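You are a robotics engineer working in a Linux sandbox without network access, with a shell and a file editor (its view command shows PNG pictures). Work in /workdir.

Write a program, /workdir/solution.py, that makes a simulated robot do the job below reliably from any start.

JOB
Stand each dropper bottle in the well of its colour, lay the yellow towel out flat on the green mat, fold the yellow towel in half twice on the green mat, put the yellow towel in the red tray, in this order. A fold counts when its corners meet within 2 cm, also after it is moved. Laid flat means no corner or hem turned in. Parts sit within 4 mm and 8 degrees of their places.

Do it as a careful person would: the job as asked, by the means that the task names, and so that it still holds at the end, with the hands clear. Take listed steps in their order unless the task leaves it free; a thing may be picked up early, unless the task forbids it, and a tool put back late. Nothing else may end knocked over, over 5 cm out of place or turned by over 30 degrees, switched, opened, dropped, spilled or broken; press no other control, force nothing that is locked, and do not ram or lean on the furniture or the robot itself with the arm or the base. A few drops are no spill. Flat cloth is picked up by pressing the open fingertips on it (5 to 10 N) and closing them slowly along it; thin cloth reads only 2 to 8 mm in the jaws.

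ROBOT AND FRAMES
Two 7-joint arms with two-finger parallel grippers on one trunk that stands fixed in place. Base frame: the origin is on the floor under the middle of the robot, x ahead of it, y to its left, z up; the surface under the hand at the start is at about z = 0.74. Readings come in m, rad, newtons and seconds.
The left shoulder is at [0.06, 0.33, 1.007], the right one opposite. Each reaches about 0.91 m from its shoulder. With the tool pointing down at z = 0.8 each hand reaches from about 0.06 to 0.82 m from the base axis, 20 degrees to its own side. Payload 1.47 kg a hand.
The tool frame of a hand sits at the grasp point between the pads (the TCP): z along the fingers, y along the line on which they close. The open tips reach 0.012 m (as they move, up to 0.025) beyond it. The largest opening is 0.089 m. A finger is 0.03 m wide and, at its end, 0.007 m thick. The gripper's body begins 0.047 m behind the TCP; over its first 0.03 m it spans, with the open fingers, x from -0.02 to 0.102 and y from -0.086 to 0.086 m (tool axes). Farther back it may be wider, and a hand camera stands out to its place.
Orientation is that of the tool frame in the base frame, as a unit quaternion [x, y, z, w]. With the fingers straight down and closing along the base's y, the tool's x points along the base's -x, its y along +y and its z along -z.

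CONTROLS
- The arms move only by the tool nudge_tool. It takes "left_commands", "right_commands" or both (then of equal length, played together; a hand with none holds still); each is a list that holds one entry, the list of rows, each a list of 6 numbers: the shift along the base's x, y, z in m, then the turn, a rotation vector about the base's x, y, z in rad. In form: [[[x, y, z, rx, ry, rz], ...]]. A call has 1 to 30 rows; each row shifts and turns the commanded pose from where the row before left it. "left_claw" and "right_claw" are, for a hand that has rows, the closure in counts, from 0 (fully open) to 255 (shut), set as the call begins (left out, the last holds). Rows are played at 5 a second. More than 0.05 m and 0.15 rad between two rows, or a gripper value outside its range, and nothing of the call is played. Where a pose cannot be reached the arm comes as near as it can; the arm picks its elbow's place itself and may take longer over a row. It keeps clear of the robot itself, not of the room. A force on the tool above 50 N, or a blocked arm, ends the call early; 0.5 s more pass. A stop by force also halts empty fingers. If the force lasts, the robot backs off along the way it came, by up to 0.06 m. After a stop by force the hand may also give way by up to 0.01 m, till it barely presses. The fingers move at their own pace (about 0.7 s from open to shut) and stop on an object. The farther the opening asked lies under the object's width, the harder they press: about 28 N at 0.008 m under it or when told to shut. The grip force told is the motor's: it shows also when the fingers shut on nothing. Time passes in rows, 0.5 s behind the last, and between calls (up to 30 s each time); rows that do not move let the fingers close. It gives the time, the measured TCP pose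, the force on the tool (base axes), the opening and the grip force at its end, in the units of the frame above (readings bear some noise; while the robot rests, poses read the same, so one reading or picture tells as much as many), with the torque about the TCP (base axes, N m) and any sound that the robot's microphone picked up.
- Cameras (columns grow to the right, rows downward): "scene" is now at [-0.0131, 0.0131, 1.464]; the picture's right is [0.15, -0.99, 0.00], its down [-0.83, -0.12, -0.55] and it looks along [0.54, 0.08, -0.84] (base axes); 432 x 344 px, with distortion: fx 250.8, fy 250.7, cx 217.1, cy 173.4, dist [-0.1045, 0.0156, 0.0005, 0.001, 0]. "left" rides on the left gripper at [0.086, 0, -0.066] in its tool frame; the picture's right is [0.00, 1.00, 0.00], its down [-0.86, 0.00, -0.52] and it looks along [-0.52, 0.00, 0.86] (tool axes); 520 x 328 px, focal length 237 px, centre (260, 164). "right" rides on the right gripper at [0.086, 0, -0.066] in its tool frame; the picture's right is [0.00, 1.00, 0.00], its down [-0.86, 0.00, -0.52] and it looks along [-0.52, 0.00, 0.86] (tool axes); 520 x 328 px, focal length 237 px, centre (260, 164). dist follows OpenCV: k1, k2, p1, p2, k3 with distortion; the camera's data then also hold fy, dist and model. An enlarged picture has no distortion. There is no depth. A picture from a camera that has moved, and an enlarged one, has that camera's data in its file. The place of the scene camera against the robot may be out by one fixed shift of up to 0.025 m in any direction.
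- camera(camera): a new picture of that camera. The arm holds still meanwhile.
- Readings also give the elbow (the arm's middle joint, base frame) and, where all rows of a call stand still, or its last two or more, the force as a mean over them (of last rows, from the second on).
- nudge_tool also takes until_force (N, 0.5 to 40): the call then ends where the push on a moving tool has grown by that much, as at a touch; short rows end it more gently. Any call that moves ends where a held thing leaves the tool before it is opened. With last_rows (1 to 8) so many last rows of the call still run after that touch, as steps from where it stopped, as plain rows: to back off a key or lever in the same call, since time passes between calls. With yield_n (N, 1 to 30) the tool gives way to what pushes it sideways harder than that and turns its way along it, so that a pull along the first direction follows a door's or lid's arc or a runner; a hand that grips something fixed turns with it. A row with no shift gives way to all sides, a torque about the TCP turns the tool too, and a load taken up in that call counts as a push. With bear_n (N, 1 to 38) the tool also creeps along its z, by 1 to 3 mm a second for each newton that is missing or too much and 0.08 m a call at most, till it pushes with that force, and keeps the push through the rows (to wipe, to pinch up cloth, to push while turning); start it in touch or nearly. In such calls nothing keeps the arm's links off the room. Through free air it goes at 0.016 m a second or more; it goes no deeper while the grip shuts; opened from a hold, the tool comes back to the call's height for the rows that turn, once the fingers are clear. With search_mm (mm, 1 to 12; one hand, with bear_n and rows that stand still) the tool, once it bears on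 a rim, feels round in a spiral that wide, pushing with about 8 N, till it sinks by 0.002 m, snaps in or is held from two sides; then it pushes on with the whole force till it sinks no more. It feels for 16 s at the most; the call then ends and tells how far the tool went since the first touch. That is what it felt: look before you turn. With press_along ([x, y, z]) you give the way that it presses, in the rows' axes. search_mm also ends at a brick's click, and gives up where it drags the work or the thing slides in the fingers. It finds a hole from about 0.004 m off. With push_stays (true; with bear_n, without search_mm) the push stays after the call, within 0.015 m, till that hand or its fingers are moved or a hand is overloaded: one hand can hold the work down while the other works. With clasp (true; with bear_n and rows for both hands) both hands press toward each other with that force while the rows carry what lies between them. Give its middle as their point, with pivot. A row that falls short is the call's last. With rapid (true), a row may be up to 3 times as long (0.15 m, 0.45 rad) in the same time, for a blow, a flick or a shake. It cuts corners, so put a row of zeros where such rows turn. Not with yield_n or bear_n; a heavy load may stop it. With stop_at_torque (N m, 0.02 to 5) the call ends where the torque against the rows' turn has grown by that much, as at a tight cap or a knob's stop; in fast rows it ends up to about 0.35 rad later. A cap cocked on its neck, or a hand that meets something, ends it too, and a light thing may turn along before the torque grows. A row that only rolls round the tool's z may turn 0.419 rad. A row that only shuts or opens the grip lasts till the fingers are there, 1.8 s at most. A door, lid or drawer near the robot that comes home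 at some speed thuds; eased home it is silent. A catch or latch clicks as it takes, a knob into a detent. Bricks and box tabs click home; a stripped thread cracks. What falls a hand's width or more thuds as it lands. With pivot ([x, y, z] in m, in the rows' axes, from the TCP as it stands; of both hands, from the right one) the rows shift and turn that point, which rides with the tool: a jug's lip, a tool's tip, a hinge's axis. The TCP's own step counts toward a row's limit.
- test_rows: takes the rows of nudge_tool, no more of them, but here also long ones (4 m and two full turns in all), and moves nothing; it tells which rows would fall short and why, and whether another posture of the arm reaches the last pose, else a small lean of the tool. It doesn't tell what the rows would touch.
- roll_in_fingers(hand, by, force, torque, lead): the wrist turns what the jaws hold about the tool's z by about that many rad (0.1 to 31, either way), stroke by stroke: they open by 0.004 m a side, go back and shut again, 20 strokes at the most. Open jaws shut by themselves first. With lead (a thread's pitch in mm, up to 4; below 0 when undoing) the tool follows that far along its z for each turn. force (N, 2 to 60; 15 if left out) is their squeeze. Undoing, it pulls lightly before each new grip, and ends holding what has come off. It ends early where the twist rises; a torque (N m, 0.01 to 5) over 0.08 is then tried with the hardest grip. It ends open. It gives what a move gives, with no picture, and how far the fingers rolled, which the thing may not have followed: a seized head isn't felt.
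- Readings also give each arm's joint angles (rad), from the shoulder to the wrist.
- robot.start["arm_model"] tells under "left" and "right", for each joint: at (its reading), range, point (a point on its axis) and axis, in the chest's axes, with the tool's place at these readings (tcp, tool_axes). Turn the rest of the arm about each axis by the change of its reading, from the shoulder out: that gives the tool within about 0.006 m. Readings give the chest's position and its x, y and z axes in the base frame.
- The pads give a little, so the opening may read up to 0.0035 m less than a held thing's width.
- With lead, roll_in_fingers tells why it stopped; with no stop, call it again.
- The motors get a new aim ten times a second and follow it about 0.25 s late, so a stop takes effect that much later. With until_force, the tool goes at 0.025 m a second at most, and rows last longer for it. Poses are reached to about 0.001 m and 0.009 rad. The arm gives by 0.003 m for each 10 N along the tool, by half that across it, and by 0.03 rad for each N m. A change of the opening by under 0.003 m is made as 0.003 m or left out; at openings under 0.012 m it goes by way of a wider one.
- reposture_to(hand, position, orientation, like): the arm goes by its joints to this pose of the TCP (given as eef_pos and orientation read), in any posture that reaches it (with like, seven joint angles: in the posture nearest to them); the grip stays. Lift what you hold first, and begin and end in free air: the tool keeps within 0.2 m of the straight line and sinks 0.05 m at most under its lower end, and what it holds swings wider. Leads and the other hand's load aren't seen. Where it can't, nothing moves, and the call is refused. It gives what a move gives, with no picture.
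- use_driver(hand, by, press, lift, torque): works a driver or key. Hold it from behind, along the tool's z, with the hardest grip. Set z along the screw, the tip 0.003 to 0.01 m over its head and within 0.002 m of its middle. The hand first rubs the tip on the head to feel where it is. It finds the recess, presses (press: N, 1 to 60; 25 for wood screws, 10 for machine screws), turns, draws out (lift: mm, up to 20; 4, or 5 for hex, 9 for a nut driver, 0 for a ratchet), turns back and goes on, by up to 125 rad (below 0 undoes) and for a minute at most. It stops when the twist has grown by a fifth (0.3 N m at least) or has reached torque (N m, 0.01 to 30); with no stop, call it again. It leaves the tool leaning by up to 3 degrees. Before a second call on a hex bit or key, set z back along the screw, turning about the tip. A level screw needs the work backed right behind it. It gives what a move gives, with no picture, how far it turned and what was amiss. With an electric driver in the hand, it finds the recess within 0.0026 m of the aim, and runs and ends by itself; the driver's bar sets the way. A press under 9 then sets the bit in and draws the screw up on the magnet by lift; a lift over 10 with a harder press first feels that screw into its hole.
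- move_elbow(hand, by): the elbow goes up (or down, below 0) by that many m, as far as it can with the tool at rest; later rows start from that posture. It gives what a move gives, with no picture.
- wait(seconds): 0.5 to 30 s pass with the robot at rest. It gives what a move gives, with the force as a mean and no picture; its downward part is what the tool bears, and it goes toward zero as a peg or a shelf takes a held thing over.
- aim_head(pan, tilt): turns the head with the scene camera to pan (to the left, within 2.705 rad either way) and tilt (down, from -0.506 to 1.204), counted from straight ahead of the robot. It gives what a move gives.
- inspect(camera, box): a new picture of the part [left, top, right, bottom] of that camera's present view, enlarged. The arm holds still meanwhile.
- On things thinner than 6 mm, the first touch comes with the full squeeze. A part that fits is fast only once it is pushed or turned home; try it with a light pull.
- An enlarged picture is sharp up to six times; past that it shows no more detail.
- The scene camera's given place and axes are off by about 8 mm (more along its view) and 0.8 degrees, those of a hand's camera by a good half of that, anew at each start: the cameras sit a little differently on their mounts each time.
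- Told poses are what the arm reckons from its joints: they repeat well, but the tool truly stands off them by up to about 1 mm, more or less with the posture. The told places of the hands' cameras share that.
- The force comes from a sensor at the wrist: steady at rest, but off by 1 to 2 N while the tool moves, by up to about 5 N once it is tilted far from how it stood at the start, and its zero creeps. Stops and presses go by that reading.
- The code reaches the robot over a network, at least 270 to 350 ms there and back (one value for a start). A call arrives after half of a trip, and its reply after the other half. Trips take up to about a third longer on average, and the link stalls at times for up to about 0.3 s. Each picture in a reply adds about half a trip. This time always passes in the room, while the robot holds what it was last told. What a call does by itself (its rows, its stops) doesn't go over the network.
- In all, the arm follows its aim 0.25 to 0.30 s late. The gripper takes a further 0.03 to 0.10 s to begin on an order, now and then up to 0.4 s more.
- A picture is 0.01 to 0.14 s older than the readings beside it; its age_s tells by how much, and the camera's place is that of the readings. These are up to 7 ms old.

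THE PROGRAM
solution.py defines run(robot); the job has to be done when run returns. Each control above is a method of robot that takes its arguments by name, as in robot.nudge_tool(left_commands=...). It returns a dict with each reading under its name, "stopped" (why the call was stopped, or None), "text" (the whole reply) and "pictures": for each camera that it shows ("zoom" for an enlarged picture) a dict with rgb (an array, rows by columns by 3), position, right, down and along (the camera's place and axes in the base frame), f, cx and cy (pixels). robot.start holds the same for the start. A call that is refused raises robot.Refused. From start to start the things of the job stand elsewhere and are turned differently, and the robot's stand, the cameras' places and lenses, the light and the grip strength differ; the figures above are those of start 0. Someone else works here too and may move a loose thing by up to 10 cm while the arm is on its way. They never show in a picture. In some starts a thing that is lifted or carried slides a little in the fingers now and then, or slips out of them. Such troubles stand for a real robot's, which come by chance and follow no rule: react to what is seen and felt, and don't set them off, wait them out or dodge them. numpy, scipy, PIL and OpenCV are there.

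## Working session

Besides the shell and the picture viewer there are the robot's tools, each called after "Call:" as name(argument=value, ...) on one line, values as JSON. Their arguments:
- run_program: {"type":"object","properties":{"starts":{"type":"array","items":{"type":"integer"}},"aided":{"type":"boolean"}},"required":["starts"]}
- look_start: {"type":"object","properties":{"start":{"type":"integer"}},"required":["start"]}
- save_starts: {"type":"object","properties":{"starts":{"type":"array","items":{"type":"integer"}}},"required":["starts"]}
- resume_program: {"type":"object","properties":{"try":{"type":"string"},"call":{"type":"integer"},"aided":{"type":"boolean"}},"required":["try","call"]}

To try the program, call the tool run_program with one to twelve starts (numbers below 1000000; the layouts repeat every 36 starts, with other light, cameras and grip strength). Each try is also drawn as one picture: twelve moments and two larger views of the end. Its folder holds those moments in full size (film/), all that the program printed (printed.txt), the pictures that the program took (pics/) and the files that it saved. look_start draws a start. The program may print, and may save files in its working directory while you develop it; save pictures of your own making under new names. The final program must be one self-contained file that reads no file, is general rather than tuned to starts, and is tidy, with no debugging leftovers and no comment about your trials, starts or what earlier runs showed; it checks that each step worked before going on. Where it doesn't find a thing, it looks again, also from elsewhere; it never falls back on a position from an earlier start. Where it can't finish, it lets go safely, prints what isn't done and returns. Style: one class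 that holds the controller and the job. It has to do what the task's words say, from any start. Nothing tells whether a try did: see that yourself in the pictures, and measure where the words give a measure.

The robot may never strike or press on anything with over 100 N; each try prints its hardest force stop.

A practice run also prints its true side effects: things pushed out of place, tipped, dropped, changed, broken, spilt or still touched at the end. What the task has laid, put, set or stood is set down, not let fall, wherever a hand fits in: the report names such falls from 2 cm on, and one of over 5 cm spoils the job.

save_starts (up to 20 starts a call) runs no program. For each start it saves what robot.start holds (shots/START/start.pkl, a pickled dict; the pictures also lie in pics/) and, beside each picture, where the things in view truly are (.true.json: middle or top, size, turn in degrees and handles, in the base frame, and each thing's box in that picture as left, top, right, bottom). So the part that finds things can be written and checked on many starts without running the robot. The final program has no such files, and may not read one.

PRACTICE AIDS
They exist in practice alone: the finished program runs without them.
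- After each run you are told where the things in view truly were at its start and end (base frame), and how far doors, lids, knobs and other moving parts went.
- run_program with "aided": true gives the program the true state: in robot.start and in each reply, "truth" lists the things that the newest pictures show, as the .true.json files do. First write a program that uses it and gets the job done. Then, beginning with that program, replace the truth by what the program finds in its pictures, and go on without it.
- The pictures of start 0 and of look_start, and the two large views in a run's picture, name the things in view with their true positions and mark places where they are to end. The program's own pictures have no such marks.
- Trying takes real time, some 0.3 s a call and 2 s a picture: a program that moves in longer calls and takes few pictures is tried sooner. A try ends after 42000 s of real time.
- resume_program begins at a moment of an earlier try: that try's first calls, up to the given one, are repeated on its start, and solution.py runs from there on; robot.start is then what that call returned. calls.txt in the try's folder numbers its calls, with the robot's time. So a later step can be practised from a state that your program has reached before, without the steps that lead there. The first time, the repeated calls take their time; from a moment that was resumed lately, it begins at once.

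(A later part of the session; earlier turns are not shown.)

```bash
cd /workdir; cat src/towel.py
```

```text
    # ------------------------------------------------------- seeing the towel

    def on_mat(self, points, margin=0.0):
        return (self.beyond(points, self.mat, self.mat_yaw, self.mat_size / 2) < -margin).all(-1)

    def cloth_mask(self, picture, points):
        """Which points of a raster show the towel."""
        colours = cv2.GaussianBlur(self.sample(picture, points), (3, 3), 0)
        warmth, redness, yellowness = (self.ratio(colours, *pair) for pair in ((RED, BLUE), (RED, GREEN), (GREEN, BLUE)))
        wood = ~self.on_mat(points, -0.01) & (redness > 0.02) & (redness < 0.2) & (yellowness > 0.05)
        if self.wood is None:
            self.wood = np.percentile(yellowness[wood], 35)
        yellow = (yellowness > self.wood + 0.1) & (np.abs(redness - 0.08) < 0.13)
        yellow |= self.on_mat(points, 0.003) & (warmth > self.wood + 0.05)
        if 'stand' in self.boxes:
            yellow &= (self.beyond(points, *self.boxes['stand'][:3]) > 0).any(-1)
        return self.largest(ndimage.binary_opening(ndimage.binary_closing(yellow, iterations=2), iterations=1))

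    def see_towel(self, centre):
        """Looks down on the towel and gives its shape; None if it is not there."""
        self.park('left')
        for _ in range(3):
            if not self.look_at('right', [*centre, self.mat_z], 0.45, (0, 0.3), (0.45, SIGHT, 0.6, 0.8)):
                return None
            picture = self.shoot('right')
            points = self.grid(centre, [0.3, 0.42], 0.001, self.mat_z + (0.006 if self.done > 2 else 0.002))
            self.wood = None
            mask = self.cloth_mask(picture, points)
            if mask.sum() < 4000:
                return None
            low, high = points[mask].min(0), points[mask].max(0)
            if self.in_sight(picture, points[mask]).all():
                picture = self.enlarge('right', list(product(*zip(low - 0.015, high + 0.015))))
                mask = self.cloth_mask(picture, points)
                break
            centre = (low + high)[:2] / 2
        return self.shape(mask, points[0, 0], picture)

    def find_towel(self, centre):
        """Looks for the towel where it should be, then all over the table."""
        for place in (centre, *(self.mat + np.array([(0, 0), (-0.05, -0.35), (0.25, -0.25), (0.25, 0), (-0.05, 0.2)]))):
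            towel = self.see_towel(place)
            if towel:
                return towel
            self.park('right')
        return None

    def shape(self, mask, origin, picture):
        """Mask, outline (anticlockwise, in steps of 1 mm), area and middle of the cloth."""
        contour = max(cv2.findContours(mask.astype(np.uint8), cv2.RETR_EXTERNAL, cv2.CHAIN_APPROX_NONE)[0], key=len)
        line = ndimage.gaussian_filter1d(contour[:, 0, ::-1].astype(float), 1.5, axis=0, mode='wrap')
        if cv2.contourArea(np.float32(line), True) < 0:
            line = line[::-1]
        run = np.r_[0, np.cumsum(np.linalg.norm(np.diff(line, axis=0), axis=1))]
        line = np.column_stack([np.interp(np.arange(0, run[-1]), run, column) for column in line.T])
        return dict(mask=mask, origin=origin[:2], height=origin[2], outline=origin[:2] + line / 1000, area=mask.sum() / 1e6,
                    middle=origin[:2] + np.argwhere(mask).mean(0) / 1000, picture=picture)

    @staticmethod
    def covers(towel, places):
        cells = np.moveaxis((places - towel['origin']) * 1000, -1, 0)
        return ndimage.map_coordinates(towel['mask'].astype(np.float32), cells, order=1)

    @staticmethod
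    def bulge(line):
        """How far a line strays from its chord."""
        chord = line[-1] - line[0]
        return np.abs((line - line[0]) @ [chord[1], -chord[0]]).max() / (np.linalg.norm(chord) + 1e-9)

    def tips(self, towel):
        """The points of the outline that jut out, each rated for being a true corner."""
        line = towel['outline']

        def angles(span):
            ahead, behind = (np.roll(line, k, 0) - line for k in (-span, span))
            return (self.heading(behind.T) - self.heading(ahead.T)) % (2 * np.pi)

        near, far = angles(8), angles(22)
        blend = near + far
        found = []
        for k in np.flatnonzero((blend == ndimage.minimum_filter1d(blend, 41, mode='wrap')) & (far < 2.5)):
            ahead, behind = (line[(k + sign * np.arange(3, 45)) % len(line)] for sign in (1, -1))
            crooked = self.bulge(ahead) + self.bulge(behind)
            odd = (max(far[k] - 1.65, (1.5 - far[k]) / 3, 0) / 0.35) ** 2 + (max(near[k] - 1.85, 0) / 0.35) ** 2
            inward = self.heading(self.unit(ahead[22] - line[k]) + self.unit(behind[22] - line[k]))
            found.append(dict(index=k, place=line[k], inward=inward, angle=far[k],
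                              rating=1 / (1 + odd + (crooked / 0.008) ** 2)))
        return found

    def corner_indices(self, towel):
        """Where a squarish outline has its corners."""
        yaw = self.rectangle(towel['outline'])[2]
        return (towel['outline'] @ self.towards(yaw + CORNER_ANGLES)).argmax(0)

    def corners(self, towel):
        return towel['outline'][self.corner_indices(towel)]

    def measure(self, towel):
        """The sides (left one first), how far the outline strays from them, and the corners' angles."""
        line, indices = towel['outline'], self.corner_indices(towel)
        corners = line[indices]
        stray = max(abs(cv2.pointPolygonTest(np.float32(corners), point, True)) for point in line[::4].tolist())
        ahead, behind = (self.unit(line[(indices + by) % len(line)] - corners) for by in (15, -15))
        return np.linalg.norm(np.roll(corners, -1, 0) - corners, axis=1), stray, np.arccos((ahead * behind).sum(1))

    def is_open(self, towel):
        """Whether the towel shows its full square, with no corner or hem turned in; waves that outlast ironing pass."""
        sides, stray, angles = self.measure(towel)
        shortest, waviest, bluntest = (0.945, 0.012, 2.12) if self.touches > 2 else (0.96, 0.008, 2.0)
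        return (towel['area'] > 0.96 * TOWEL_SIDE ** 2 and sides.min() > shortest * TOWEL_SIDE
                and stray < waviest and angles.max() < bluntest)

    # ----------------------------------------------------- handling the towel

    def pinch_pose(self, place, yaw, tilt, opening):
        """The tool pose whose finger tips rest on the mat either side of a place."""
        pose = self.frame([*place, self.mat_z], yaw, tilt)
        return self.moved(pose, pose[:3, :3] @ [0.015 * np.sign(tilt), 0, -self.tip_reach(opening)])

    def pinches(self, towel, tip, best_swing):
        """Tool poses that pinch the cloth close to a tip with both fingers on it, and their costs."""
        offsets, pad = np.linspace(-0.02, 0.02, 21), np.linspace(-0.015, 0.015, 11)
        options = []
        for swing in (-1, 0, 1):
            closing = tip['inward'] + swing * min(tip['angle'], 1.7) / 2
            along, across = self.towards(closing), self.towards(closing + np.pi / 2)
            places = tip['place'] + PINCH_INSET * along + offsets[:, None] * across
            cover = np.min([self.covers(towel, places[:, None] + pad[:, None] * across + side * (PINCH / 2 + 0.004) * along).mean(1)
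                            for side in (-1, 1)], 0)
            best = np.argmax(np.minimum(cover, 0.9) - 8 * np.abs(offsets))
            for flip, tilt in product((1, -1), (0, -0.25, 0.25, -0.5, 0.5)):
                options.append((self.pinch_pose(places[best], closing + flip * np.pi / 2, tilt, PINCH),
                                6 * max(0.7 - cover[best], 0) + (1.5 + 3 * (towel['area'] > 0.06)) * (swing != best_swing) + 1.5 * abs(tilt)))
        return options

    def load(self, hand, free):
        """The upward force on the finger tips, and how far off their middle it acts along the tool's y."""
        pose, force = self.pose(hand), self.force(hand) - free[hand + '_ft_force']
        torque = np.subtract(self.state[hand + '_ft_torque'], free[hand + '_ft_torque'])
        torque -= np.cross(self.tip_reach(self.width(hand)) * pose[:3, 2], force)
        return force[2], torque @ np.cross(pose[:3, 1], UP) / max(force[2], 1.0)

    def bear(self, hands, rows, force, shifts=None, **options):
        """Pushes the hands down with a force for so many rows, which share their shifts."""
        steps = {hand: np.tile(np.r_[shifts[hand] if shifts else (0, 0), 0, 0, 0, 0] / rows, (rows, 1)) for hand in hands}
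        return self.play(steps, bear_n=force, press_along=DOWN, **options)

    def press(self, hands, force):
        """Presses the open finger tips down from just above, rolling the hands till both fingers bear."""
        free, rolls = self.state, dict.fromkeys(hands, 0.0)
        self.bear(hands, 9, force)
        for _ in range(6):
            rows, ready = {hand: np.zeros((3, 6)) for hand in hands}, True
            for hand in hands:
                load, offset = self.load(hand, free)
                if load < 0.6 * force:
                    ready = False
                elif abs(offset) > 0.33 * self.width(hand):
                    grow = 1.6 if rolls[hand] * offset > 0 else 0.5
                    rolls[hand] = np.sign(offset) * min(grow * abs(rolls[hand]) or 0.02, 0.06)
                    rows[hand][0, 3:] = rolls[hand] * np.cross(self.pose(hand)[:3, 1], UP)
                    ready = False
            if ready or not self.play(rows, bear_n=force, press_along=DOWN):
                break

    def pinch(self, grips, width=PINCH):
        """Presses the open finger tips on the cloth and shuts them; True if all hands hold it."""
        for opening in (width, width + 0.014):
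            if not self.move({hand: [self.moved(grip, 0.022 * UP)] for hand, grip in grips.items()},
                             speed=0.15, settle=2, opening=opening):
                return False
            self.press(grips, 10)
            for share in (0.5, 0):
                self.bear(grips, 2, 10, opening=share * opening)
            grips = {hand: grip for hand, grip in grips.items() if self.width(hand) < 0.0015}
            if not grips:
                return True
            self.shift(grips, 0.03 * UP)
        return False

    def holds_cloth(self, hands):
        return all(self.width(hand) > 0.0008 for hand in hands)

    def work_finger(self, outs, openings, force, free=None):
        """Changes the opening under pressure while the finger away from each hand's out stays put.

        Given the readings in free air, it also rolls the hands so that both fingers keep bearing.
        """
        for opening in openings:
            rows = {}
            for hand, out in outs.items():
                pose, width = self.pose(hand), self.width(hand)
                closing = self.unit(pose[:2, 1])
                rows[hand] = np.array([[*(closing * np.sign(closing @ out) * (opening - width) / 2),
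                                        self.tip_reach(opening) - self.tip_reach(width), 0, 0, 0]])
                if free and width > 0.02:
                    load, offset = self.load(hand, free)
                    rows[hand][0, 3:] = 0.03 * np.clip(offset / width, -0.5, 0.5) * np.cross(pose[:3, 1], UP)
            self.play(rows, opening=opening, bear_n=force, press_along=DOWN)

    def let_go(self, outs, free):
        """Presses the pinched cloth down, draws the pinch out flat towards outs and lifts the fingers off."""
        self.bear(outs, 4, 6)
        self.work_finger(outs, np.linspace(0.016, 0.086, 6), 6, free)
        self.bear(outs, 4, 5, {hand: 0.02 * out for hand, out in outs.items()})
        self.leave({hand: [self.moved(self.pose(hand), 0.04 * UP)] for hand in outs})
        self.rise(outs, 0.14)

    def give_up(self, hands):
        """Lowers whatever cloth the hands still hold onto the mat, lets go of it and clears them away."""
        holding = [hand for hand in hands if 0.0008 < self.width(hand) < 0.02]
        lifted = [hand for hand in holding if self.pose(hand)[2, 3] > self.mat_z + 0.07]
        if len(lifted) == 1:
            for hand in set(hands) - set(lifted):
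                self.stay([hand], 2, opening=PINCH)
                self.park(hand)
        if lifted:
            heights = {hand: self.pose(hand)[2, 3] - self.mat_z - 0.025 for hand in lifted}
            self.move({hand: [self.held_at(hand, self.pose(hand), self.mat + [0, SIDE[hand] * aside], height)
                              for aside, height in ((0.1 * len(lifted) - 0.1, heights[hand]), (0.11, 0.015))]
                       for hand in lifted}, speed=0.15)
        self.stay(hands, 2, opening=PINCH)
        self.leave({hand: [self.moved(self.pose(hand), 0.03 * UP)] for hand in hands})
        self.rise(hands)

    def poise(self, hands, places, strokes, hover=0.012):
        """Holds shut finger tips just over places from which they can stroke; gives the hands' paths."""
        aims, choices = list(product(np.radians(np.arange(-90, 91, 30)), (0, 0.3, 0.55, 0.8))), {}
        for hand, place, stroke in zip(hands, places, strokes):
            poses = [self.pinch_pose(place, yaw, tilt, 0) for yaw, tilt in aims]
            choices[hand] = ([[self.moved(pose, [*(share * stroke), height])
                               for share, height in ((0, 0.07), (0, hover), (1, 0), (1, 0.07))] for pose in poses],
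                             [0.1 * abs(yaw) + tilt for yaw, tilt in aims])
        plan = self.plan(choices)
        if plan and self.enter(plan, 0) and self.move({hand: plan[hand]['path'][1:2] for hand in hands}, 0.15, 1):
            return {hand: plan[hand]['path'] for hand in hands}
        return None

    def stroke(self, strokes, force):
        """Presses the hands down, draws each along its stroke, and lifts them off."""
        self.bear(strokes, 7, force)
        self.bear(strokes, int(max(map(np.linalg.norm, strokes.values())) / 0.008) + 1, force, strokes)
        self.leave({hand: [self.moved(self.pose(hand), 0.04 * UP)] for hand in strokes}, 0.15)

    def slide(self, corners, shifts):
        """Draws the towel along with shut finger tips on its two leading corners, which unrolls its rear hem."""
        inwards = self.unit(corners.mean(0) - corners)
        leading = sorted(np.argsort(inwards @ shifts.mean(0))[:2], key=lambda k: -corners[k, 1])
        for pair in (leading, leading[::-1]):
            strokes = shifts[pair] + 0.003 * self.unit(corners[pair] - corners[pair].mean(0))
            if self.poise(HANDS, corners[pair] + 0.04 * inwards[pair], strokes):
                self.stroke(dict(zip(HANDS, strokes)), 6)
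                return True
        return False

    def iron(self, towel):
        """Pins either end of the worse diagonal in turn and strokes out over the other, to undo pleats and curls."""
        corners, angles = self.corners(towel), self.measure(towel)[2]
        lacks = 1.39 * TOWEL_SIDE - np.linalg.norm(corners[:2] - corners[2:], axis=1)
        k = np.argmax(lacks + 0.04 * np.maximum(angles[:2], angles[2:]))
        ends = corners[[k, k + 2]]
        outs = self.unit(ends - ends[::-1])
        strokes = outs * (0.045 + np.clip(lacks[k], 0, 0.025))
        paths = self.poise(HANDS, ends - 0.033 * outs, strokes)
        if paths:
            for hand, other, stroke in zip(HANDS, HANDS[::-1], strokes):
                self.bear([other], 8, 12, push_stays=True)
                self.stroke({hand: stroke}, 5)
                if hand == 'left':
                    self.move({hand: [self.moved(paths[hand][1], 0.02 * UP), paths[hand][1]],
                               other: [self.moved(paths[other][1], 0.02 * UP), paths[other][1]]}, speed=0.15)
            self.leave({'left': [self.moved(self.pose('left'), 0.04 * UP)]}, 0.15)
        return bool(paths)

    def held_at(self, hand, grip, place, height, turn=0.0):
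        """The pose that takes the finger tips of a grip to a place, turned about the upright."""
        pose = self.moved(grip, turn=turn * UP, to=[*place, self.mat_z + height + 0.025])
        for _ in range(2):
            pose = self.in_reach(hand, pose)
            lowest = 0.025 * pose[:3, 2] - [0, 0, 0.015 * abs(pose[2, 0])]
            pose[:3, 3] = np.array([*place, self.mat_z + height]) - lowest
        return pose

    def trail(self, grips, ideal):
        """Lifts the towel with one of the grips and draws it out across the mat, turned as near ideally as can be."""
        way, lane = np.array([0, -1.0]), self.mat - [0.03, 0]
        paths, costs = [], []
        for (grip, cost), turn in product(grips, {ideal, ideal / 2, 0.0}):
            paths.append([self.moved(grip, 0.09 * UP), grip, self.held_at('right', grip, grip[:2, 3], 0.2),
                          self.held_at('right', grip, lane - 0.13 * way, 0.34, turn / 2),
                          self.held_at('right', grip, lane + 0.06 * way, 0.07, turn),
                          self.held_at('right', grip, lane + 0.13 * way, 0.008, turn)])
            costs.append(cost + 0.5 * abs(turn - ideal))
        plan = self.plan({'right': (paths, costs)})
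        if plan is None:
            return False
        path = plan['right']['path']
        if (self.enter(plan, PINCH) and self.pinch({'right': path[1]}) and self.move({'right': path[2:4]}, settle=2)
                and self.holds_cloth(plan)):
            self.move({'right': path[4:]})
        self.give_up(plan)
        return True

    def spread_plan(self, towel, pair):
        """Plans to lift two tips (left hand's first), stretch them and draw the towel down along x.

        The towel trails towards way, which is 1 for away from the robot, and is laid short of the mat's
        middle. The hands land going backwards, so that the hem below them points outwards.
        """
        span = pair[0]['place'] - pair[1]['place']
        way = np.sign((towel['middle'] - pair[0]['place']) @ [span[1], -span[0]])
        narrow, wide = np.clip(np.linalg.norm(span) / 2 - 0.015, 0.075, 0.17), TOWEL_SIDE / 2 - 0.013
        shoulder = self.model['right']['point'][0]
        farthest = shoulder[0] + np.sqrt(UPRIGHT_REACH ** 2 - (self.mat[1] - wide - shoulder[1]) ** 2) - 0.087
        centre = max(self.mat[0] - 0.05, 0.39) if way > 0 else np.clip(self.mat[0] + 0.05, 0.5, farthest)
        start = min(0.23, 0.86 - centre) if way > 0 else 0.23
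        choices = {}
        for hand, tip in zip(HANDS, pair):
            side = SIDE[hand]
            turn = self.wrapped(self.heading([way, -side]) - tip['inward'])
            grips, costs = zip(*self.pinches(towel, tip, way * side))
            choices[hand] = ([[self.moved(grip, 0.07 * UP), grip, self.held_at(hand, grip, grip[:2, 3], 0.1)] + [
                self.held_at(hand, grip, [centre + along * way, self.mat[1] + side * aside], height, turn)
                for along, aside, height in ((0.08, narrow, 0.29), (start, wide, 0.28), (start - 0.05, wide, 0.23),
                                             (0.03, wide, 0.09), (-0.066, wide, 0.027), (-0.03, wide, 0.014),
                                             (-0.026, wide, 0.004), (-0.087, wide, 0.004), (-0.087, wide, 0.11))]
                              for grip in grips], costs)
        return self.plan(choices), way

    def spread(self, plan, way):
        """Carries out a spread_plan; False if the cloth got away."""
        paths = {hand: plan[hand]['path'] for hand in HANDS}
        if (self.enter(plan, PINCH) and self.pinch({hand: paths[hand][1] for hand in HANDS})
                and self.move({hand: paths[hand][2:3] for hand in HANDS}, speed=0.15) and self.holds_cloth(HANDS)
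                and self.move({hand: paths[hand][3:4] for hand in HANDS}, speed=0.2, settle=2)):
            self.move({hand: [self.moved(self.pose(hand), [0, self.mat[1] + limit - self.pose(hand)[1, 3], 0])]
                       for hand, limit in zip(HANDS, (0.18, -0.18))}, speed=0.025, until_force=2.5)
            tips = {hand: (self.pose(hand) @ [0, 0, 0.02, 1])[1] for hand in HANDS}
            apart, wide = min(tips['left'] - tips['right'] - 0.005, TOWEL_SIDE), TOWEL_SIDE / 2 - 0.013
            paths = {hand: [self.moved(pose, [0, SIDE[hand] * (apart / 2 - wide), 0]) for pose in paths[hand]] for hand in HANDS}
            if (self.holds_cloth(HANDS) and self.move({hand: paths[hand][4:6] for hand in HANDS}, speed=0.2)
                    and self.move({hand: paths[hand][6:8] for hand in HANDS}, speed=0.15)):
                free = self.state
                self.move({hand: paths[hand][8:10] for hand in HANDS}, speed=0.05)
                self.let_go(dict.fromkeys(HANDS, np.array([-way, 0])), free)
                return True
        self.give_up(HANDS)
        return False

    def pairs(self, towel):
        """Pairs of tips, the likeliest to be neighbouring corners first; those just used come late."""
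        line, rated = towel['outline'], []
        for a, b in combinations(self.tips(towel), 2):
            apart = np.linalg.norm(a['place'] - b['place'])
            arcs = (line[a['index']:b['index'] + 1], np.r_[line[b['index']:], line[:a['index'] + 1]])
            crooked = min(self.bulge(arc) for arc in arcs)
            score = (0.15 + a['rating']) * (0.15 + b['rating']) * (0.5 + 0.5 / (1 + (crooked / 0.03) ** 2))
            score *= np.interp(apart, [0.07, 0.09, 0.27, 0.31, 0.33], [0, 0.5, 1, 1, 0.25 if towel['area'] > 0.035 else 1])
            for places in self.used:
                again = sum(np.linalg.norm(places - tip['place'], axis=1).min() < 0.06 for tip in (a, b))
                score *= (1, 0.6 if towel['area'] < 0.06 else 0.3, 0.1)[again]
            if score > 0:
                rated.append((score, a, b))
        return sorted(rated, key=lambda entry: -entry[0])

    def fetch(self, towel):
        """Takes the towel to the mat by a place well away from its outline and from the tray's rim."""
        places = towel['origin'] + np.argwhere(towel['mask']) / 1000
        room = ndimage.distance_transform_edt(towel['mask'])[towel['mask']] / 1000
        if self.tray is not None:
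            room = np.minimum(room, np.abs(self.beyond(places, *self.boxes['tray'][:3]).max(-1)) - 0.025)
            self.mind_tray(-0.012)
        self.trail([(self.pinch_pose(places[room.argmax()], yaw, tilt, PINCH), tilt)
                    for yaw, tilt in product((0, -0.5, 0.5), (0, 0.3, 0.55, 0.8))], 0.0)
        self.mind_tray()

    def open_out(self, towel):
        """Spreads the towel by two of its tips, or else draws it out by one."""
        if self.in_tray(towel['middle']):
            return self.fetch(towel)
        for _, a, b in self.pairs(towel)[:5]:
            plans = [(plan, way) for plan, way in (self.spread_plan(towel, pair) for pair in ((a, b), (b, a))) if plan]
            if plans:
                plan, way = min(plans, key=lambda entry: sum(option['cost'] for option in entry[0].values()))
                if self.spread(plan, way):
                    self.trailing = way
                    self.used = [np.array([self.pose(hand)[:2, 3] + [-0.05 * way, 0.013 * SIDE[hand]] for hand in HANDS])]
                else:
                    self.used.append(np.array([a['place'], b['place']]))
                return
        self.used = []
        if not any(self.trail(self.pinches(towel, tip, 0), self.wrapped(np.pi / 2 - tip['inward']))
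                   for tip in sorted(self.tips(towel), key=lambda tip: -tip['rating'])):
            self.fetch(towel)

    def touch_up(self, towel):
        """Slides a towel that is all but flat onto the mat's middle, or irons it there; False if neither can be done."""
        corners = self.corners(towel)
        self.touches += 1
        if self.on_mat(towel['outline'], 0.004).all():
            return self.iron(towel)
        return self.slide(corners, self.mat + TOWEL_SIDE * 0.7 * self.towards(self.mat_yaw + CORNER_ANGLES).T - corners)

    def draw_on(self, towel, way):
        """Slides a towel that is mostly open along x, short of the table's front; False if there is no room."""
        corners = self.corners(towel)
        run = max(0.06 * way, min(self.front_x - 0.013 - corners[:, 0].min(), 0))
        slid = towel['area'] > 0.068 and abs(run) > 0.025 and self.slide(corners, np.tile([run, 0], (4, 1)))
        self.used = [places + [run * slid, 0] for places in self.used]
        return slid

    def flatten(self, towel):
        """One go at getting the towel flat and onto the middle of the mat."""
        way, self.trailing = self.trailing, 0
        beyond_reach = towel['outline'][:, 0].max() > UPRIGHT_REACH + 0.07
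        if not (way and not self.is_open(towel) and self.draw_on(towel, way)
                or towel['area'] > 0.082 and self.touches < 4 + self.is_open(towel) * 2 and self.touch_up(towel)
                or beyond_reach and self.draw_on(towel, -1)):
            self.touches = 0
            self.open_out(towel)
        return self.mat - [0.02, 0.01]

    def lies_flat(self, towel):
        return self.is_open(towel) and self.on_mat(towel['outline'], 0.004).all()
```

```bash
cd /workdir; cat src/fold.py src/tail.py; cat dev/dbg.py dev/x10.py dev/build.py
```

```text
    # ---------------------------------------------------------------- folding

    def swatch(self, towel, corner, inward, first, last):
        """The cloth's pattern on a square between two distances from the hems that meet in a corner."""
        runs = np.arange(first, last, 0.001)
        places = corner + runs[:, None, None] * self.towards(inward - np.pi / 4) + runs[:, None] * self.towards(inward + np.pi / 4)
        tones = self.sample(towel['picture'], np.dstack([places, np.full(places.shape[:2], towel['height'])]), 'tones')
        cloth = np.min([self.covers(towel, places + by) for by in product((-0.002, 0.002), repeat=2)], 0) > 0.9
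        return np.nan_to_num(np.where(cloth[..., None], tones - np.nanmedian(tones[cloth], 0), 0))

    def note_pattern(self, towel):
        corners = self.corners(towel)
        self.swatches = [self.swatch(towel, corner, self.heading(corners.mean(0) - corner), 0.004, 0.075) for corner in corners]

    def top_corners(self, towel):
        """For each corner of the outline: how well a corner's pattern is seen near it, and where that corner lies."""
        corners, found = self.corners(towel), []
        for k, corner in enumerate(corners):
            inward = self.heading(self.unit(corners[k - 1] - corner) + self.unit(corners[k - 3] - corner))
            matches = []
            for turned in inward + np.radians(np.arange(-16, 17, 4)):
                seen = self.swatch(towel, corner, turned, -0.026, 0.115)
                for swatch in self.swatches:
                    _, likeness, _, (b, a) = cv2.minMaxLoc(cv2.matchTemplate(seen, swatch, cv2.TM_CCOEFF_NORMED))
                    matches.append((likeness, corner + (a / 1000 - 0.03) * self.towards(turned - np.pi / 4)
                                    + (b / 1000 - 0.03) * self.towards(turned + np.pi / 4), inward))
            found.append(max(matches, key=lambda match: match[0]))
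        return found

    def crease_ends(self, towel, first):
        """Where a line that halves two opposite sides meets the outline."""
        corners = np.roll(self.corners(towel), -first, 0)
        a, b = (corners[0] + corners[1]) / 2, (corners[2] + corners[3]) / 2
        line = a + np.linspace(-0.2, 1.2, 400)[:, None] * (b - a)
        return line[self.covers(towel, line) > 0.5][[0, -1]]

    def edge_grips(self, end, out, leans):
        """Pinch poses just inside an edge that close along it, leaning outwards, and their costs."""
        return [(self.pinch_pose(end - out * (0.016 - 0.008 * np.sign(lean)), self.heading(flip * out), -flip * lean, CREASE_PINCH),
                 0.5 * rank) for flip, (rank, lean) in product((1, -1), enumerate(leans))]

    def lay_path(self, hand, grip, crease, centre, way, low):
        """Lifts a hand's end of a crease, draws the hanging halves along way onto centre, and leaves."""
        held = grip[:2, 3] + 0.025 * grip[:2, 2]
        across = np.array([-way[1], way[0]])
        across *= np.sign(across @ (crease[0] - crease[1]))
        turn = self.wrapped(self.heading(across) - self.heading(crease[0] - crease[1]))
        place = centre + across * ((held - crease.mean(0)) @ self.unit(crease[0] - crease[1]))
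        path = [self.held_at(hand, grip, held, low + 0.142)] + [
            self.held_at(hand, grip, place + along * way, low + height, turn)
            for along, height in ((-0.2, 0.125), (-0.07, 0.088), (0.025, 0.03), (0.058, 0.0))]
        return path + [self.in_reach(hand, self.moved(path[-1], [*(along * way + SIDE[hand] * apart * across), height]))
                       for along, apart, height in ((0.035, 0, 0.03), (0.04, 0.04, 0.1))]

    def lay_fold(self, plan):
        """Runs the lay_paths that end a plan; the opened fingers stroke the crease over as they leave."""
        paths = {hand: plan[hand]['path'][-7:] for hand in HANDS}
        if not (self.move({hand: paths[hand][:2] for hand in HANDS}, speed=0.15, settle=2) and self.holds_cloth(HANDS)
                and self.move({hand: paths[hand][2:5] for hand in HANDS}, speed=0.12)):
            return False
        self.stay(HANDS, 2, opening=0.03)
        self.leave({hand: paths[hand][5:] for hand in HANDS})
        return True

    def fold_once(self, towel):
        """Lifts the towel by the middles of its side hems and lays it down, the crease towards the robot."""
        way = -self.towards(self.mat_yaw)
        crease = self.crease_ends(towel, 0)
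        centre = self.mat + way * np.clip(self.mat[0] - 0.57, -0.08, 0.05)
        choices = {}
        for hand, end in zip(HANDS, crease):
            grips, costs = zip(*self.edge_grips(end, self.unit(end - crease.mean(0)), (0, 0.2, -0.2, 0.35)))
            choices[hand] = ([[self.moved(grip, 0.08 * UP), grip, *self.lay_path(hand, grip, crease, centre, way, 0.008)]
                              for grip in grips], costs)
        plan = self.plan(choices)
        if plan and not (self.enter(plan, CREASE_PINCH) and self.pinch({hand: plan[hand]['path'][1] for hand in HANDS}, CREASE_PINCH)
                         and self.lay_fold(plan)):
            self.give_up(HANDS)
        return centre

    def is_halved(self, towel):
        """Whether the towel lies as a neat half on the mat; layers that miss each other would widen it."""
        sides, stray, _ = self.measure(towel)
        return (np.abs(sides - [0.148, 0.297, 0.148, 0.297]).max() < 0.012 and stray < 0.011
                and self.on_mat(towel['outline'], -0.01).all())

    def take_ridge(self, path):
        """Shuts the left hand on both layers of the ridge, reaching deeper if it gets only one."""
        for depth in (0.0, 0.012):
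            self.move({'left': [self.moved(path[-1], -depth * UP)]}, speed=0.12)
            self.stay(['left'], 3, opening=0)
            if self.width('left') > TWO_LAYERS:
                return self.shift(['left'], depth * UP, speed=0.05)
            self.stay(['left'], 2, opening=0.07)
        return False

    def fold_again(self, towel):
        """The right hand raises a ridge from the spine, the left takes it at the open edge, and both lay it down."""
        way = self.towards(self.mat_yaw - np.pi / 2)
        crease = self.crease_ends(towel, 1)
        out = self.unit(crease[1] - crease[0])
        draw = np.array([*(0.05 * out), 0.0])
        centre = np.clip([0.55, 0.03], self.mat - [0.085, 0.075], self.mat + [0.08, -0.02])
        choices = {}
        for hand, end, leans in zip(HANDS, crease, ((0, 0.15, -0.15), (0.45, 0.55, 0.35, 0.65))):
            grips, costs = zip(*self.edge_grips(end, -SIDE[hand] * out, leans))
            if hand == 'right':
                shifts = [draw + 0.08 * UP, 0 * UP, 0.025 * UP + draw / 4, *[draw + 0.052 * UP] * 3]
            else:
                shifts = [*[0.1 * UP] * 4, draw + 0.1 * UP, draw + 0.033 * UP]
            paths = [[self.moved(grip, shift) for shift in shifts] for grip in grips]
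            choices[hand] = ([path + self.lay_path(hand, path[-1], crease + draw[:2], centre, way, shifts[-1][2] - 0.015)
                              for path in paths], costs)
        plan = self.plan(choices)
        if plan:
            left, right = (plan[hand]['path'] for hand in HANDS)
            if not (self.enter(plan, CREASE_PINCH) and self.pinch({'right': right[1]}, CREASE_PINCH)
                    and self.move({'right': right[2:4]}, speed=0.08) and self.move({'left': left[4:5]}, speed=0.12, opening=0.07)
                    and self.take_ridge(left[:6]) and self.lay_fold(plan)):
                self.give_up(HANDS)
        self.spine = way
        return centre

    def is_quartered(self, towel):
        sides, stray, _ = self.measure(towel)
        return np.abs(sides - 0.15).max() < 0.018 and stray < 0.01

    # --------------------------------------------------------------- the tray

    def find_tray(self):
        """Finds the red tray with the right hand's camera."""
        centres = [] if self.tray is None else [self.tray]
        for centre in centres + list(self.mat + np.array([(0.2, -0.3), (-0.05, -0.4), (0.3, -0.05)])):
            if not self.look_at('right', [*centre, self.table_z], 0.4, (0, -0.4, 0.4), (SIGHT, 0.55, 0.8, 1.0)):
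                continue
            picture, points = self.shoot('right'), self.grid(centre, 0.35, 0.002, self.table_z + TRAY_HEIGHT)
            colours = self.sample(picture, points)
            red = (self.ratio(colours, RED, GREEN) > 0.27) & (np.abs(self.ratio(colours, GREEN, BLUE)) < 0.25)
            red = self.largest(ndimage.binary_opening(red, iterations=1))
            if red.any():
                middle, sides, yaw = self.rectangle(points[red])
                if np.abs(sides - TRAY_SIDE).max() < 0.035:
                    self.tray, self.tray_yaw = middle, yaw
                    self.mind_tray()
                    return True
        return False

    def mind_tray(self, margin=0.02):
        """Has plans keep so far above the tray; with no margin the fingers may reach into it."""
        if self.tray is not None:
            self.boxes['tray'] = (self.tray, self.tray_yaw, TRAY_SIDE / 2, TRAY_HEIGHT + margin)

    def in_tray(self, places, margin=0.0):
        return self.tray is not None and (self.beyond(places, *self.boxes['tray'][:3]) < margin).all()

    def stow_plan(self, spine, out):
        """Plans to pinch the spine, one finger on the mat beyond it, and to draw the towel in over the tray's rim."""
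        paths, costs = [], []
        for flip, lean, quarter, skew in product((1, -1), (0, 0.3, 0.55, 0.75), range(4), (0, 0.25, -0.25)):
            way = self.towards(self.tray_yaw + quarter * np.pi / 2 + skew)
            turn = self.wrapped(self.heading(way) - self.heading(out))
            if abs(turn) < 1.7:
                along = np.array([-out[1], out[0], 0])
                grip = self.pinch_pose(spine - 0.008 * out, self.heading(flip * along), lean * np.sign(flip * along[0]), CREASE_PINCH)
                grip = self.moved(grip, turn=0.14 * along)
                offset = Rotation.from_rotvec(turn * UP).apply(grip[:3, 3] - [*spine, 0])
                paths.append([self.moved(grip, 0.08 * UP), grip, self.moved(grip, [*(0.01 * out), 0.045])] + [
                    self.moved(grip, offset, turn * UP, to=[*(self.tray + run * way), height])
                    for run, height in ((-0.145, 0.055), (-0.045, 0.06), (0.035, 0.05), (0.067, 0.014), (0.067, 0.09))])
                costs.append(3 * lean + 6 * abs(skew) + 0.7 * abs(turn))
        self.mind_tray(0.0)
        plan = self.plan({'right': (paths, costs)})
        self.mind_tray()
        return plan

    def stow(self, towel):
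        """Takes the folded towel into the tray by its spine."""
        ends = np.r_[self.crease_ends(towel, 0), self.crease_ends(towel, 1)]
        k = np.argmax(ends @ self.spine)
        out = self.unit(ends[k] - ends[k ^ 1])
        plan = self.find_tray() and self.stow_plan(ends[k], out)
        if not plan or not self.enter(plan, CREASE_PINCH):
            return towel['middle']
        path = plan['right']['path']
        self.move({'right': [self.moved(path[1], 0.025 * UP)]}, speed=0.15)
        self.bear(plan, 12, 10)
        self.work_finger({'right': out}, (0.035, 0.027, 0.019, 0.012), 10)
        self.bear(plan, 2, 10, opening=0)
        if not (self.holds_cloth(plan) and self.move({'right': path[2:3]}, speed=0.1) and self.holds_cloth(plan)
                and self.move({'right': path[3:6]}, speed=0.12)):
            self.give_up(plan)
            return towel['middle']
        self.move({'right': path[6:7]}, speed=0.05, until_force=4)
        self.stay(plan, 3, opening=0.035)
        self.leave({'right': [self.moved(self.pose('right'), 0.08 * UP)]})
        self.spine = self.unit((path[5] - path[3])[:2, 3])
        return self.tray

    def is_stowed(self, towel):
        return (self.is_quartered(towel) and self.tray is not None
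                and (self.beyond(towel['outline'], *self.boxes['tray'][:3]) < 0.004).all())

    # ---------------------------------------------------------------- the job

    def treat_towel(self):
        """Checks the towel after each go at a step, and starts over where one has spoilt it."""
        steps = ((self.flatten, self.lies_flat), (self.fold_once, self.is_halved),
                 (self.fold_again, self.is_quartered), (self.stow, self.is_stowed))
        self.boxes['stand'] = (self.stand, self.stand_yaw, STAND_HALF, STAND_HEIGHT)
        self.clutter = 0.03
        self.park('left')
        self.find_tray()
        towel, step, goes = self.find_towel(self.mat + [-0.08, -0.27]), 0, 0
        for _ in range(45):
            if towel is None or step == len(steps):
                return
            act, check = steps[step]
            self.park('right')
            towel, goes = self.find_towel(act(towel)), goes + 1
            if towel and check(towel):
                step, goes = step + 1, 0
            elif towel and step and (goes > 2 or not steps[step - 1][1](towel)):
                step, goes, self.used = 0, 0, []
            self.done = 1 + step

    def work(self):
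        """Does the job's steps in their order, and reports those that are not done."""
        try:
            if (self.survey() or self.survey()) and self.rack_bottles():
                self.done = 1
                self.treat_towel()
        except Exception as error:
            print('Stopped by', repr(error))
            if self.holds_bottle():
                self.set_bottle_down(len(WELLS) - 1)
            self.give_up(HANDS)
        for hand in HANDS:
            self.park(hand)
        for step in STEPS[self.done:]:
            print('Not done:', step)


def run(robot):
    Job(robot).work()
import time, pickle, traceback
def which(robot): return min(STARTS,key=lambda k:np.abs(np.array(STARTS[k])-robot.start['left_eef_pos'][:2]).sum())
NAMES='white black brown pink purple blue teal green yellow orange red'.split()
class Halt(BaseException): pass
def r3(x): return np.round(x,3).tolist()
def mm(x): return np.round(np.multiply(x,1000),1).tolist()
class Dbg(Job):
    LIMIT=9000
    def __init__(s, robot):
        s.T={}; s.n=0; s.t0=time.time(); s.npic=0
        for k,v in MODEL.items(): robot.start.setdefault(k,v)
        s.note(robot.start); s.k=which(robot)
        Job.__init__(s,robot)
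    def note(s,o):
        for t in o.get('truth',[]) or []: s.T.setdefault(t['name'],{}).update(t)
    def log(s,m):
        with open('log.txt','a') as f: f.write(str(m)+'\n')
    def late(s):
        if time.time()-s.t0>s.LIMIT: raise Halt
    def call(s,control,**kw):
        s.n+=1
        try: o=Job.call(s,control,**kw)
        except s.robot.Refused as e: s.log(f'   ({s.n} {control}) REFUSED {str(e)[:200]}'); raise
        s.note(o)
        if control in ('nudge_tool','reposture_to','move_elbow'):
            with open('joints.txt','a') as f: f.write(repr((s.n,control,{k:v for k,v in o.items() if k.startswith(('left_','right_','time'))},{k:(v if 'commands' not in k else (len(v[0]),r3(np.sum(v[0],0)))) for k,v in kw.items()}))+'\n')
        extra=[l[:130] for l in o['text'].split('\n') if not l.startswith(('time:','left_','right_','chest','head pan','left joints','right joints','taken','hardest press','stops so far')) and 'as much as was asked' not in l]
        if extra and control!='inspect': s.log(f"   ({s.n} {control}) "+' / '.join(extra))
        return o
    def say(s,msg,hands=()):
        out=f"[{s.n} t={s.state['time']:.0f} r={time.time()-s.t0:.0f}] {msg}"
        for k in hands: out+=f" | {k[0]} {r3(s.state[k+'_eef_pos'])} F{s.state[k+'_ft_force']} w{s.state[k+'_width']}"
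        s.log(out)
    def truth(s):
        t=s.T.get('yellow towel')
        if not t: return ''
        C=np.array(t['own_corners']); D=np.linalg.norm(C[:,None]-C,axis=2)
        return f"open {t['lies_open']} top {t['top_z']} gaps {np.round(np.sort(D[np.triu_indices(4,1)])*1000).astype(int).tolist()}"
    def keep(s,name,**data):
        s.npic+=1
        for k,v in data.items():
            if isinstance(v,dict) and 'tones' in v: data[k]={a:b for a,b in v.items() if a!='tones' and isinstance(a,str)}
            if isinstance(v,dict) and 'picture' in v: data[k]=dict(v,picture={a:b for a,b in v['picture'].items() if a!='tones'})
        pickle.dump(dict(data,truth={k:dict(v) for k,v in s.T.items()},mount=s.mount,mat=s.mat,n=s.n,state={k:v for k,v in s.state.items() if k not in ('pictures','truth')}),open(f'd{s.npic:03d}_{name}.pkl','wb'))
    def plan(s,choices):
        t=time.process_time(); p=Job.plan(s,choices)
        if p is None: s.log(f'   plan FAILED {[(h,len(c[0])) for h,c in choices.items()]}')
        elif max(o['cost'] for o in p.values())>3: s.log('   plan '+str({h:(int(o['index']),round(float(o['cost']),2),bool(o['by_joints'])) for h,o in p.items()})+f' cpu {time.process_time()-t:.1f}')
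        return p
    def adopt(s,geo,mount):
        s.mat,s.mat_size,s.mat_yaw,s.mat_z,s.wall_y=[np.array(g) if isinstance(g,list) else g for g in geo]; s.mount={h:np.array(m) for h,m in mount.items()}; m=s.mat; s.table_z=s.mat_z-0.002
        s.front_x=m[0]-0.228; s.stand=np.array([*(m+[.12,.275]),.74]); s.stand_yaw=0.; s.clutter=0.03
        s.boxes={'stand':(s.stand,0.,STAND_HALF,STAND_HEIGHT)}
    def survey(s):
        r=Job.survey(s); s.say(f'survey {r} {r3(s.mat)} {s.wall_y-s.mat[1]:.3f} {s.front_x-s.mat[0]:.3f}'); return r
    # bottles
    def enlarge(s,hand,points):
        p=Job.enlarge(s,hand,points)
        if hand=='left': s.keep('zoom',pic=p,stand=s.stand)
        return p
    def tb(s,w): t=s.T.get(NAMES[w]+' dropper bottle',dict(centre=[0,0,0],tilt=-1)); return np.array(t['centre']),t['tilt']
    def aim_at_bottle(s,w):
        f=Job.aim_at_bottle(s,w); s.say(f"aim {NAMES[w]} "+('NONE' if f is None else f"err {mm((f-s.tb(w)[0])[:2])} moved {mm((f-s.feet[w])[:2])}")+f" tilt {np.arccos(-s.pose('left')[2,2]):.2f}"); return f
    def aim_at_well(s,w,reach):
        old=s.stand; f=Job.aim_at_well(s,w,reach)
        if f is None or reach<0.005: s.say(f"  well shift {mm((s.stand-old)[:2])} "+('NONE' if f is None else '')+f" foot-true {mm(s.held_foot()+0.0385*UP-s.tb(w)[0])} tilt {s.tb(w)[1]} w {s.width('left')}")
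        return f
    def sink(s,d,v):
        z=s.pose('left')[2,3]; r=Job.sink(s,d,v)
        if r: s.say(f"  touch after {(z-s.pose('left')[2,3])*1000:.1f}/{d*1000:.0f}")
        return r
    def rack_bottle(s,w,plan):
        r=Job.rack_bottle(s,w,plan)
        if not r: s.say(f'FAILED {NAMES[w]} {s.tb(w)}',['left'])
        s.late(); return r
    def survey_stand(s):
        s.late(); r=Job.survey_stand(s); s.say(f'stand {r} {None if s.stand is None else (r3(s.stand[:2]-s.mat),round(s.stand_yaw,3))}'); return r
    def survey_bottles(s,wells,f):
        Job.survey_bottles(s,wells,f); s.say(f'found {len(s.feet)}+{len(s.fallen)}/{len(wells)} '+str({NAMES[w]:round(1000*float(np.linalg.norm((f-s.tb(w)[0])[:2]))) for w,f in s.feet.items()})+str({NAMES[w]:(r3(f+0.0385*a),s.tb(w)) for w,(f,a) in s.fallen.items()}))
    def aim_at_fallen(s,w):
        r=Job.aim_at_fallen(s,w); s.say(f"aim fallen {NAMES[w]} "+('NONE' if r is None else f"err {mm(r[0]+0.0385*r[1]-s.tb(w)[0])} axis {np.degrees(s.heading(r[1])):.0f}")+f" {s.T.get(NAMES[w]+' dropper bottle')}"); return r
    def right_bottle(s,w):
        r=Job.right_bottle(s,w); s.say(f"righted {NAMES[w]} {r} standing {w in s.feet}"); return r
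    def filled_wells(s):
        r=Job.filled_wells(s); s.say(f'filled {sorted(r)} racked {sorted(s.racked)}'); return r
    def rack_bottles(s):
        r=Job.rack_bottles(s); s.say(f'BOTTLES {r} bias {mm(s.bias)}'); return r
    # towel
    def see_towel(s,c):
        t=Job.see_towel(s,c)
        if t:
            sd,st,bl=s.measure(t); s.say(f"seen area {t['area']:.4f} at {r3(t['middle']-s.mat)} {np.round(sd*1000).astype(int).tolist()} stray {st*1000:.1f} blunt {bl:.2f} "+''.join(n for n,f in (('OPEN ',s.is_open),('FLAT ',s.lies_flat),('HALF ',s.is_halved),('QUART ',s.is_quartered),('STOWED ',s.is_stowed)) if f(t))+'| '+s.truth())
            s.keep('towel',towel=t,geo=(s.mat,s.mat_size,s.mat_yaw,s.mat_z,s.wall_y),tray=(s.tray,s.tray_yaw))
        else: s.say('seen NONE '+s.truth())
        s.late(); return t
    def find_tray(s):
        r=Job.find_tray(s); s.say(f"tray {r} {None if s.tray is None else r3(s.tray)} {s.T.get('red tray',{}).get('top')}"); return r
    def pinch(s,grips,width=PINCH):
        n=s.n; r=Job.pinch(s,grips,width); s.say(f"  pinch {r} calls {s.n-n} "+str({h[0]:s.width(h) for h in grips})); return r
    def spread_plan(s,towel,pair):
        p,w=Job.spread_plan(s,towel,pair)
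        if p: p['left']['pair']=pair
        return p,w
    def spread(s,plan,way):
        a,b=plan['left']['pair']; C=np.array(s.T['yellow towel']['own_corners'])[:,:2] if 'yellow towel' in s.T else np.zeros((4,2)); nm=lambda t:'abcd'[np.linalg.norm(C-t['place'],axis=1).argmin()]+str(round(1000*float(np.linalg.norm(C-t['place'],axis=1).min())))
        s.say(f"SPREAD {nm(a)} {nm(b)} apart {np.linalg.norm(a['place']-b['place']):.3f} way {way}"); s.keep('marks',marks=[a['place'],b['place']])
        r=Job.spread(s,plan,way)
        if not r: s.say('  spread FAILED',HANDS)
        return r
    def trail(s,g,i):
        r=Job.trail(s,g,i); s.say(f'TRAIL {r}'); return r
    def fetch(s,t): s.say('FETCH'); return Job.fetch(s,t)
    def slide(s,c,sh):
        r=Job.slide(s,c,sh); s.say(f'SLIDE {r} {r3(sh.mean(0))}'); return r
    def give_up(s,hands): s.say('  give up',hands); Job.give_up(s,hands)
    def fold_once(s,t): s.say('FOLD1'); return Job.fold_once(s,t)
    def fold_again(s,t): s.say('FOLD2'); return Job.fold_again(s,t)
    def take_ridge(s,path):
        n=s.n; r=Job.take_ridge(s,path); s.say(f'  ridge {r} calls {s.n-n}',HANDS); return r
    def stow(s,t):
        s.say('STOW'); return Job.stow(s,t)
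    def stow_plan(s,a,b):
        p=Job.stow_plan(s,a,b)
        if p: q=p['right']['path']; s.say(f"  lean {np.arcsin(abs(q[1][2,0])):.2f} way {np.degrees(s.heading((q[5]-q[3])[:2,3])):.0f}")
        return p
    def go(s): s.work()
def run(robot):
    b=X(robot)
    try: b.go()
    except Halt: b.say('HALT')
    except Exception: b.log(traceback.format_exc()); print(traceback.format_exc()[-600:])
BOTTLES={21:(2,6,9),5:(1,5),13:(3,8),30:(0,4,7)}
class X(Dbg):
    LIMIT=6300
    drop=None
    def rack_bottle(s,w,plan):
        s.drop=w if w in s.drops else None
        return Dbg.rack_bottle(s,w,plan)
    def move(s,paths,*a,**k):
        if s.drop is not None and s.holds_bottle():
            s.drops.remove(s.drop); ang=2.1*s.drop; s.drop=None; p=s.pose('left')
            Job.move(s,{'left':[s.moved(p,0.04*UP),s.moved(p,0.04*UP,0.5*p[:3,1]*(1 if np.sin(ang)>0 else -1))]}); s.stay(['left'],opening=0.032); s.stay(['left'],opening=0.01); s.say('DROPPED'); return False
        return Job.move(s,paths,*a,**k)
    def stow(s,t):
        c=s.corners(t)[1]
        for yaws,tilts in (((2.2,2.6,1.8,3.0),(-0.85,-0.6)),((-0.8,-0.4,-1.2),(1.1,0.9))):
            if s.look_at('left',[*(c-[0.03,0]),s.mat_z],0.24,yaws,tilts): s.keep('side',pic=Job.enlarge(s,'left',np.array([[*(c+d),s.mat_z] for d in ([.04,.03],[-.1,.03],[.04,-.06],[-.1,-.06])])))
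        s.park('left')
        return Dbg.stow(s,t)
    def lay_fold(s,plan):
        for h in HANDS: s.keep('grip',pic=s.shoot(h))
        r=Job.lay_fold(s,plan); s.say(f'  laid {r}'); return r
    def go(s):
        s.drops=list(BOTTLES.get(s.k,()))
        s.survey()
        if s.k in BOTTLES:
            if not s.rack_bottles(): return
        else:
            s.stand=np.array([*(s.mat+[.12,.275]),.74]); s.stand_yaw=0.
            s.boxes['zone']=(s.mat+[-0.015,0.335],0.,np.array([0.205,0.14]),0.09)
        while True:
            s.treat_towel(); s.say(f'DONE {s.done}')
            if s.done<5 or time.time()-s.t0>s.LIMIT-1200: return
import sys,pickle,os
parts=[p for p in ('head','core','vision','survey','bottles','towel','fold','tail') if os.path.exists(f'/workdir/src/{p}.py')]
s=''.join(open(f'/workdir/src/{p}.py').read() for p in parts)
if len(sys.argv)>1:
    tab={k:pickle.load(open(f'/workdir/shots/{k}/start.pkl','rb'))['left_eef_pos'][:2] for k in range(36)}
    d=pickle.load(open('/workdir/shots/3/start.pkl','rb'))
    s+=f"\n\nSTARTS={tab}\nMODEL={ {k:d[k] for k in ('arm_model','chest position')} }\n"
    s+=open('/workdir/dev/dbg.py').read()
    for f in sys.argv[1:]: s+=open(f).read()
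open('/workdir/solution.py','w').write(s)
compile(s,'solution.py','exec')
```

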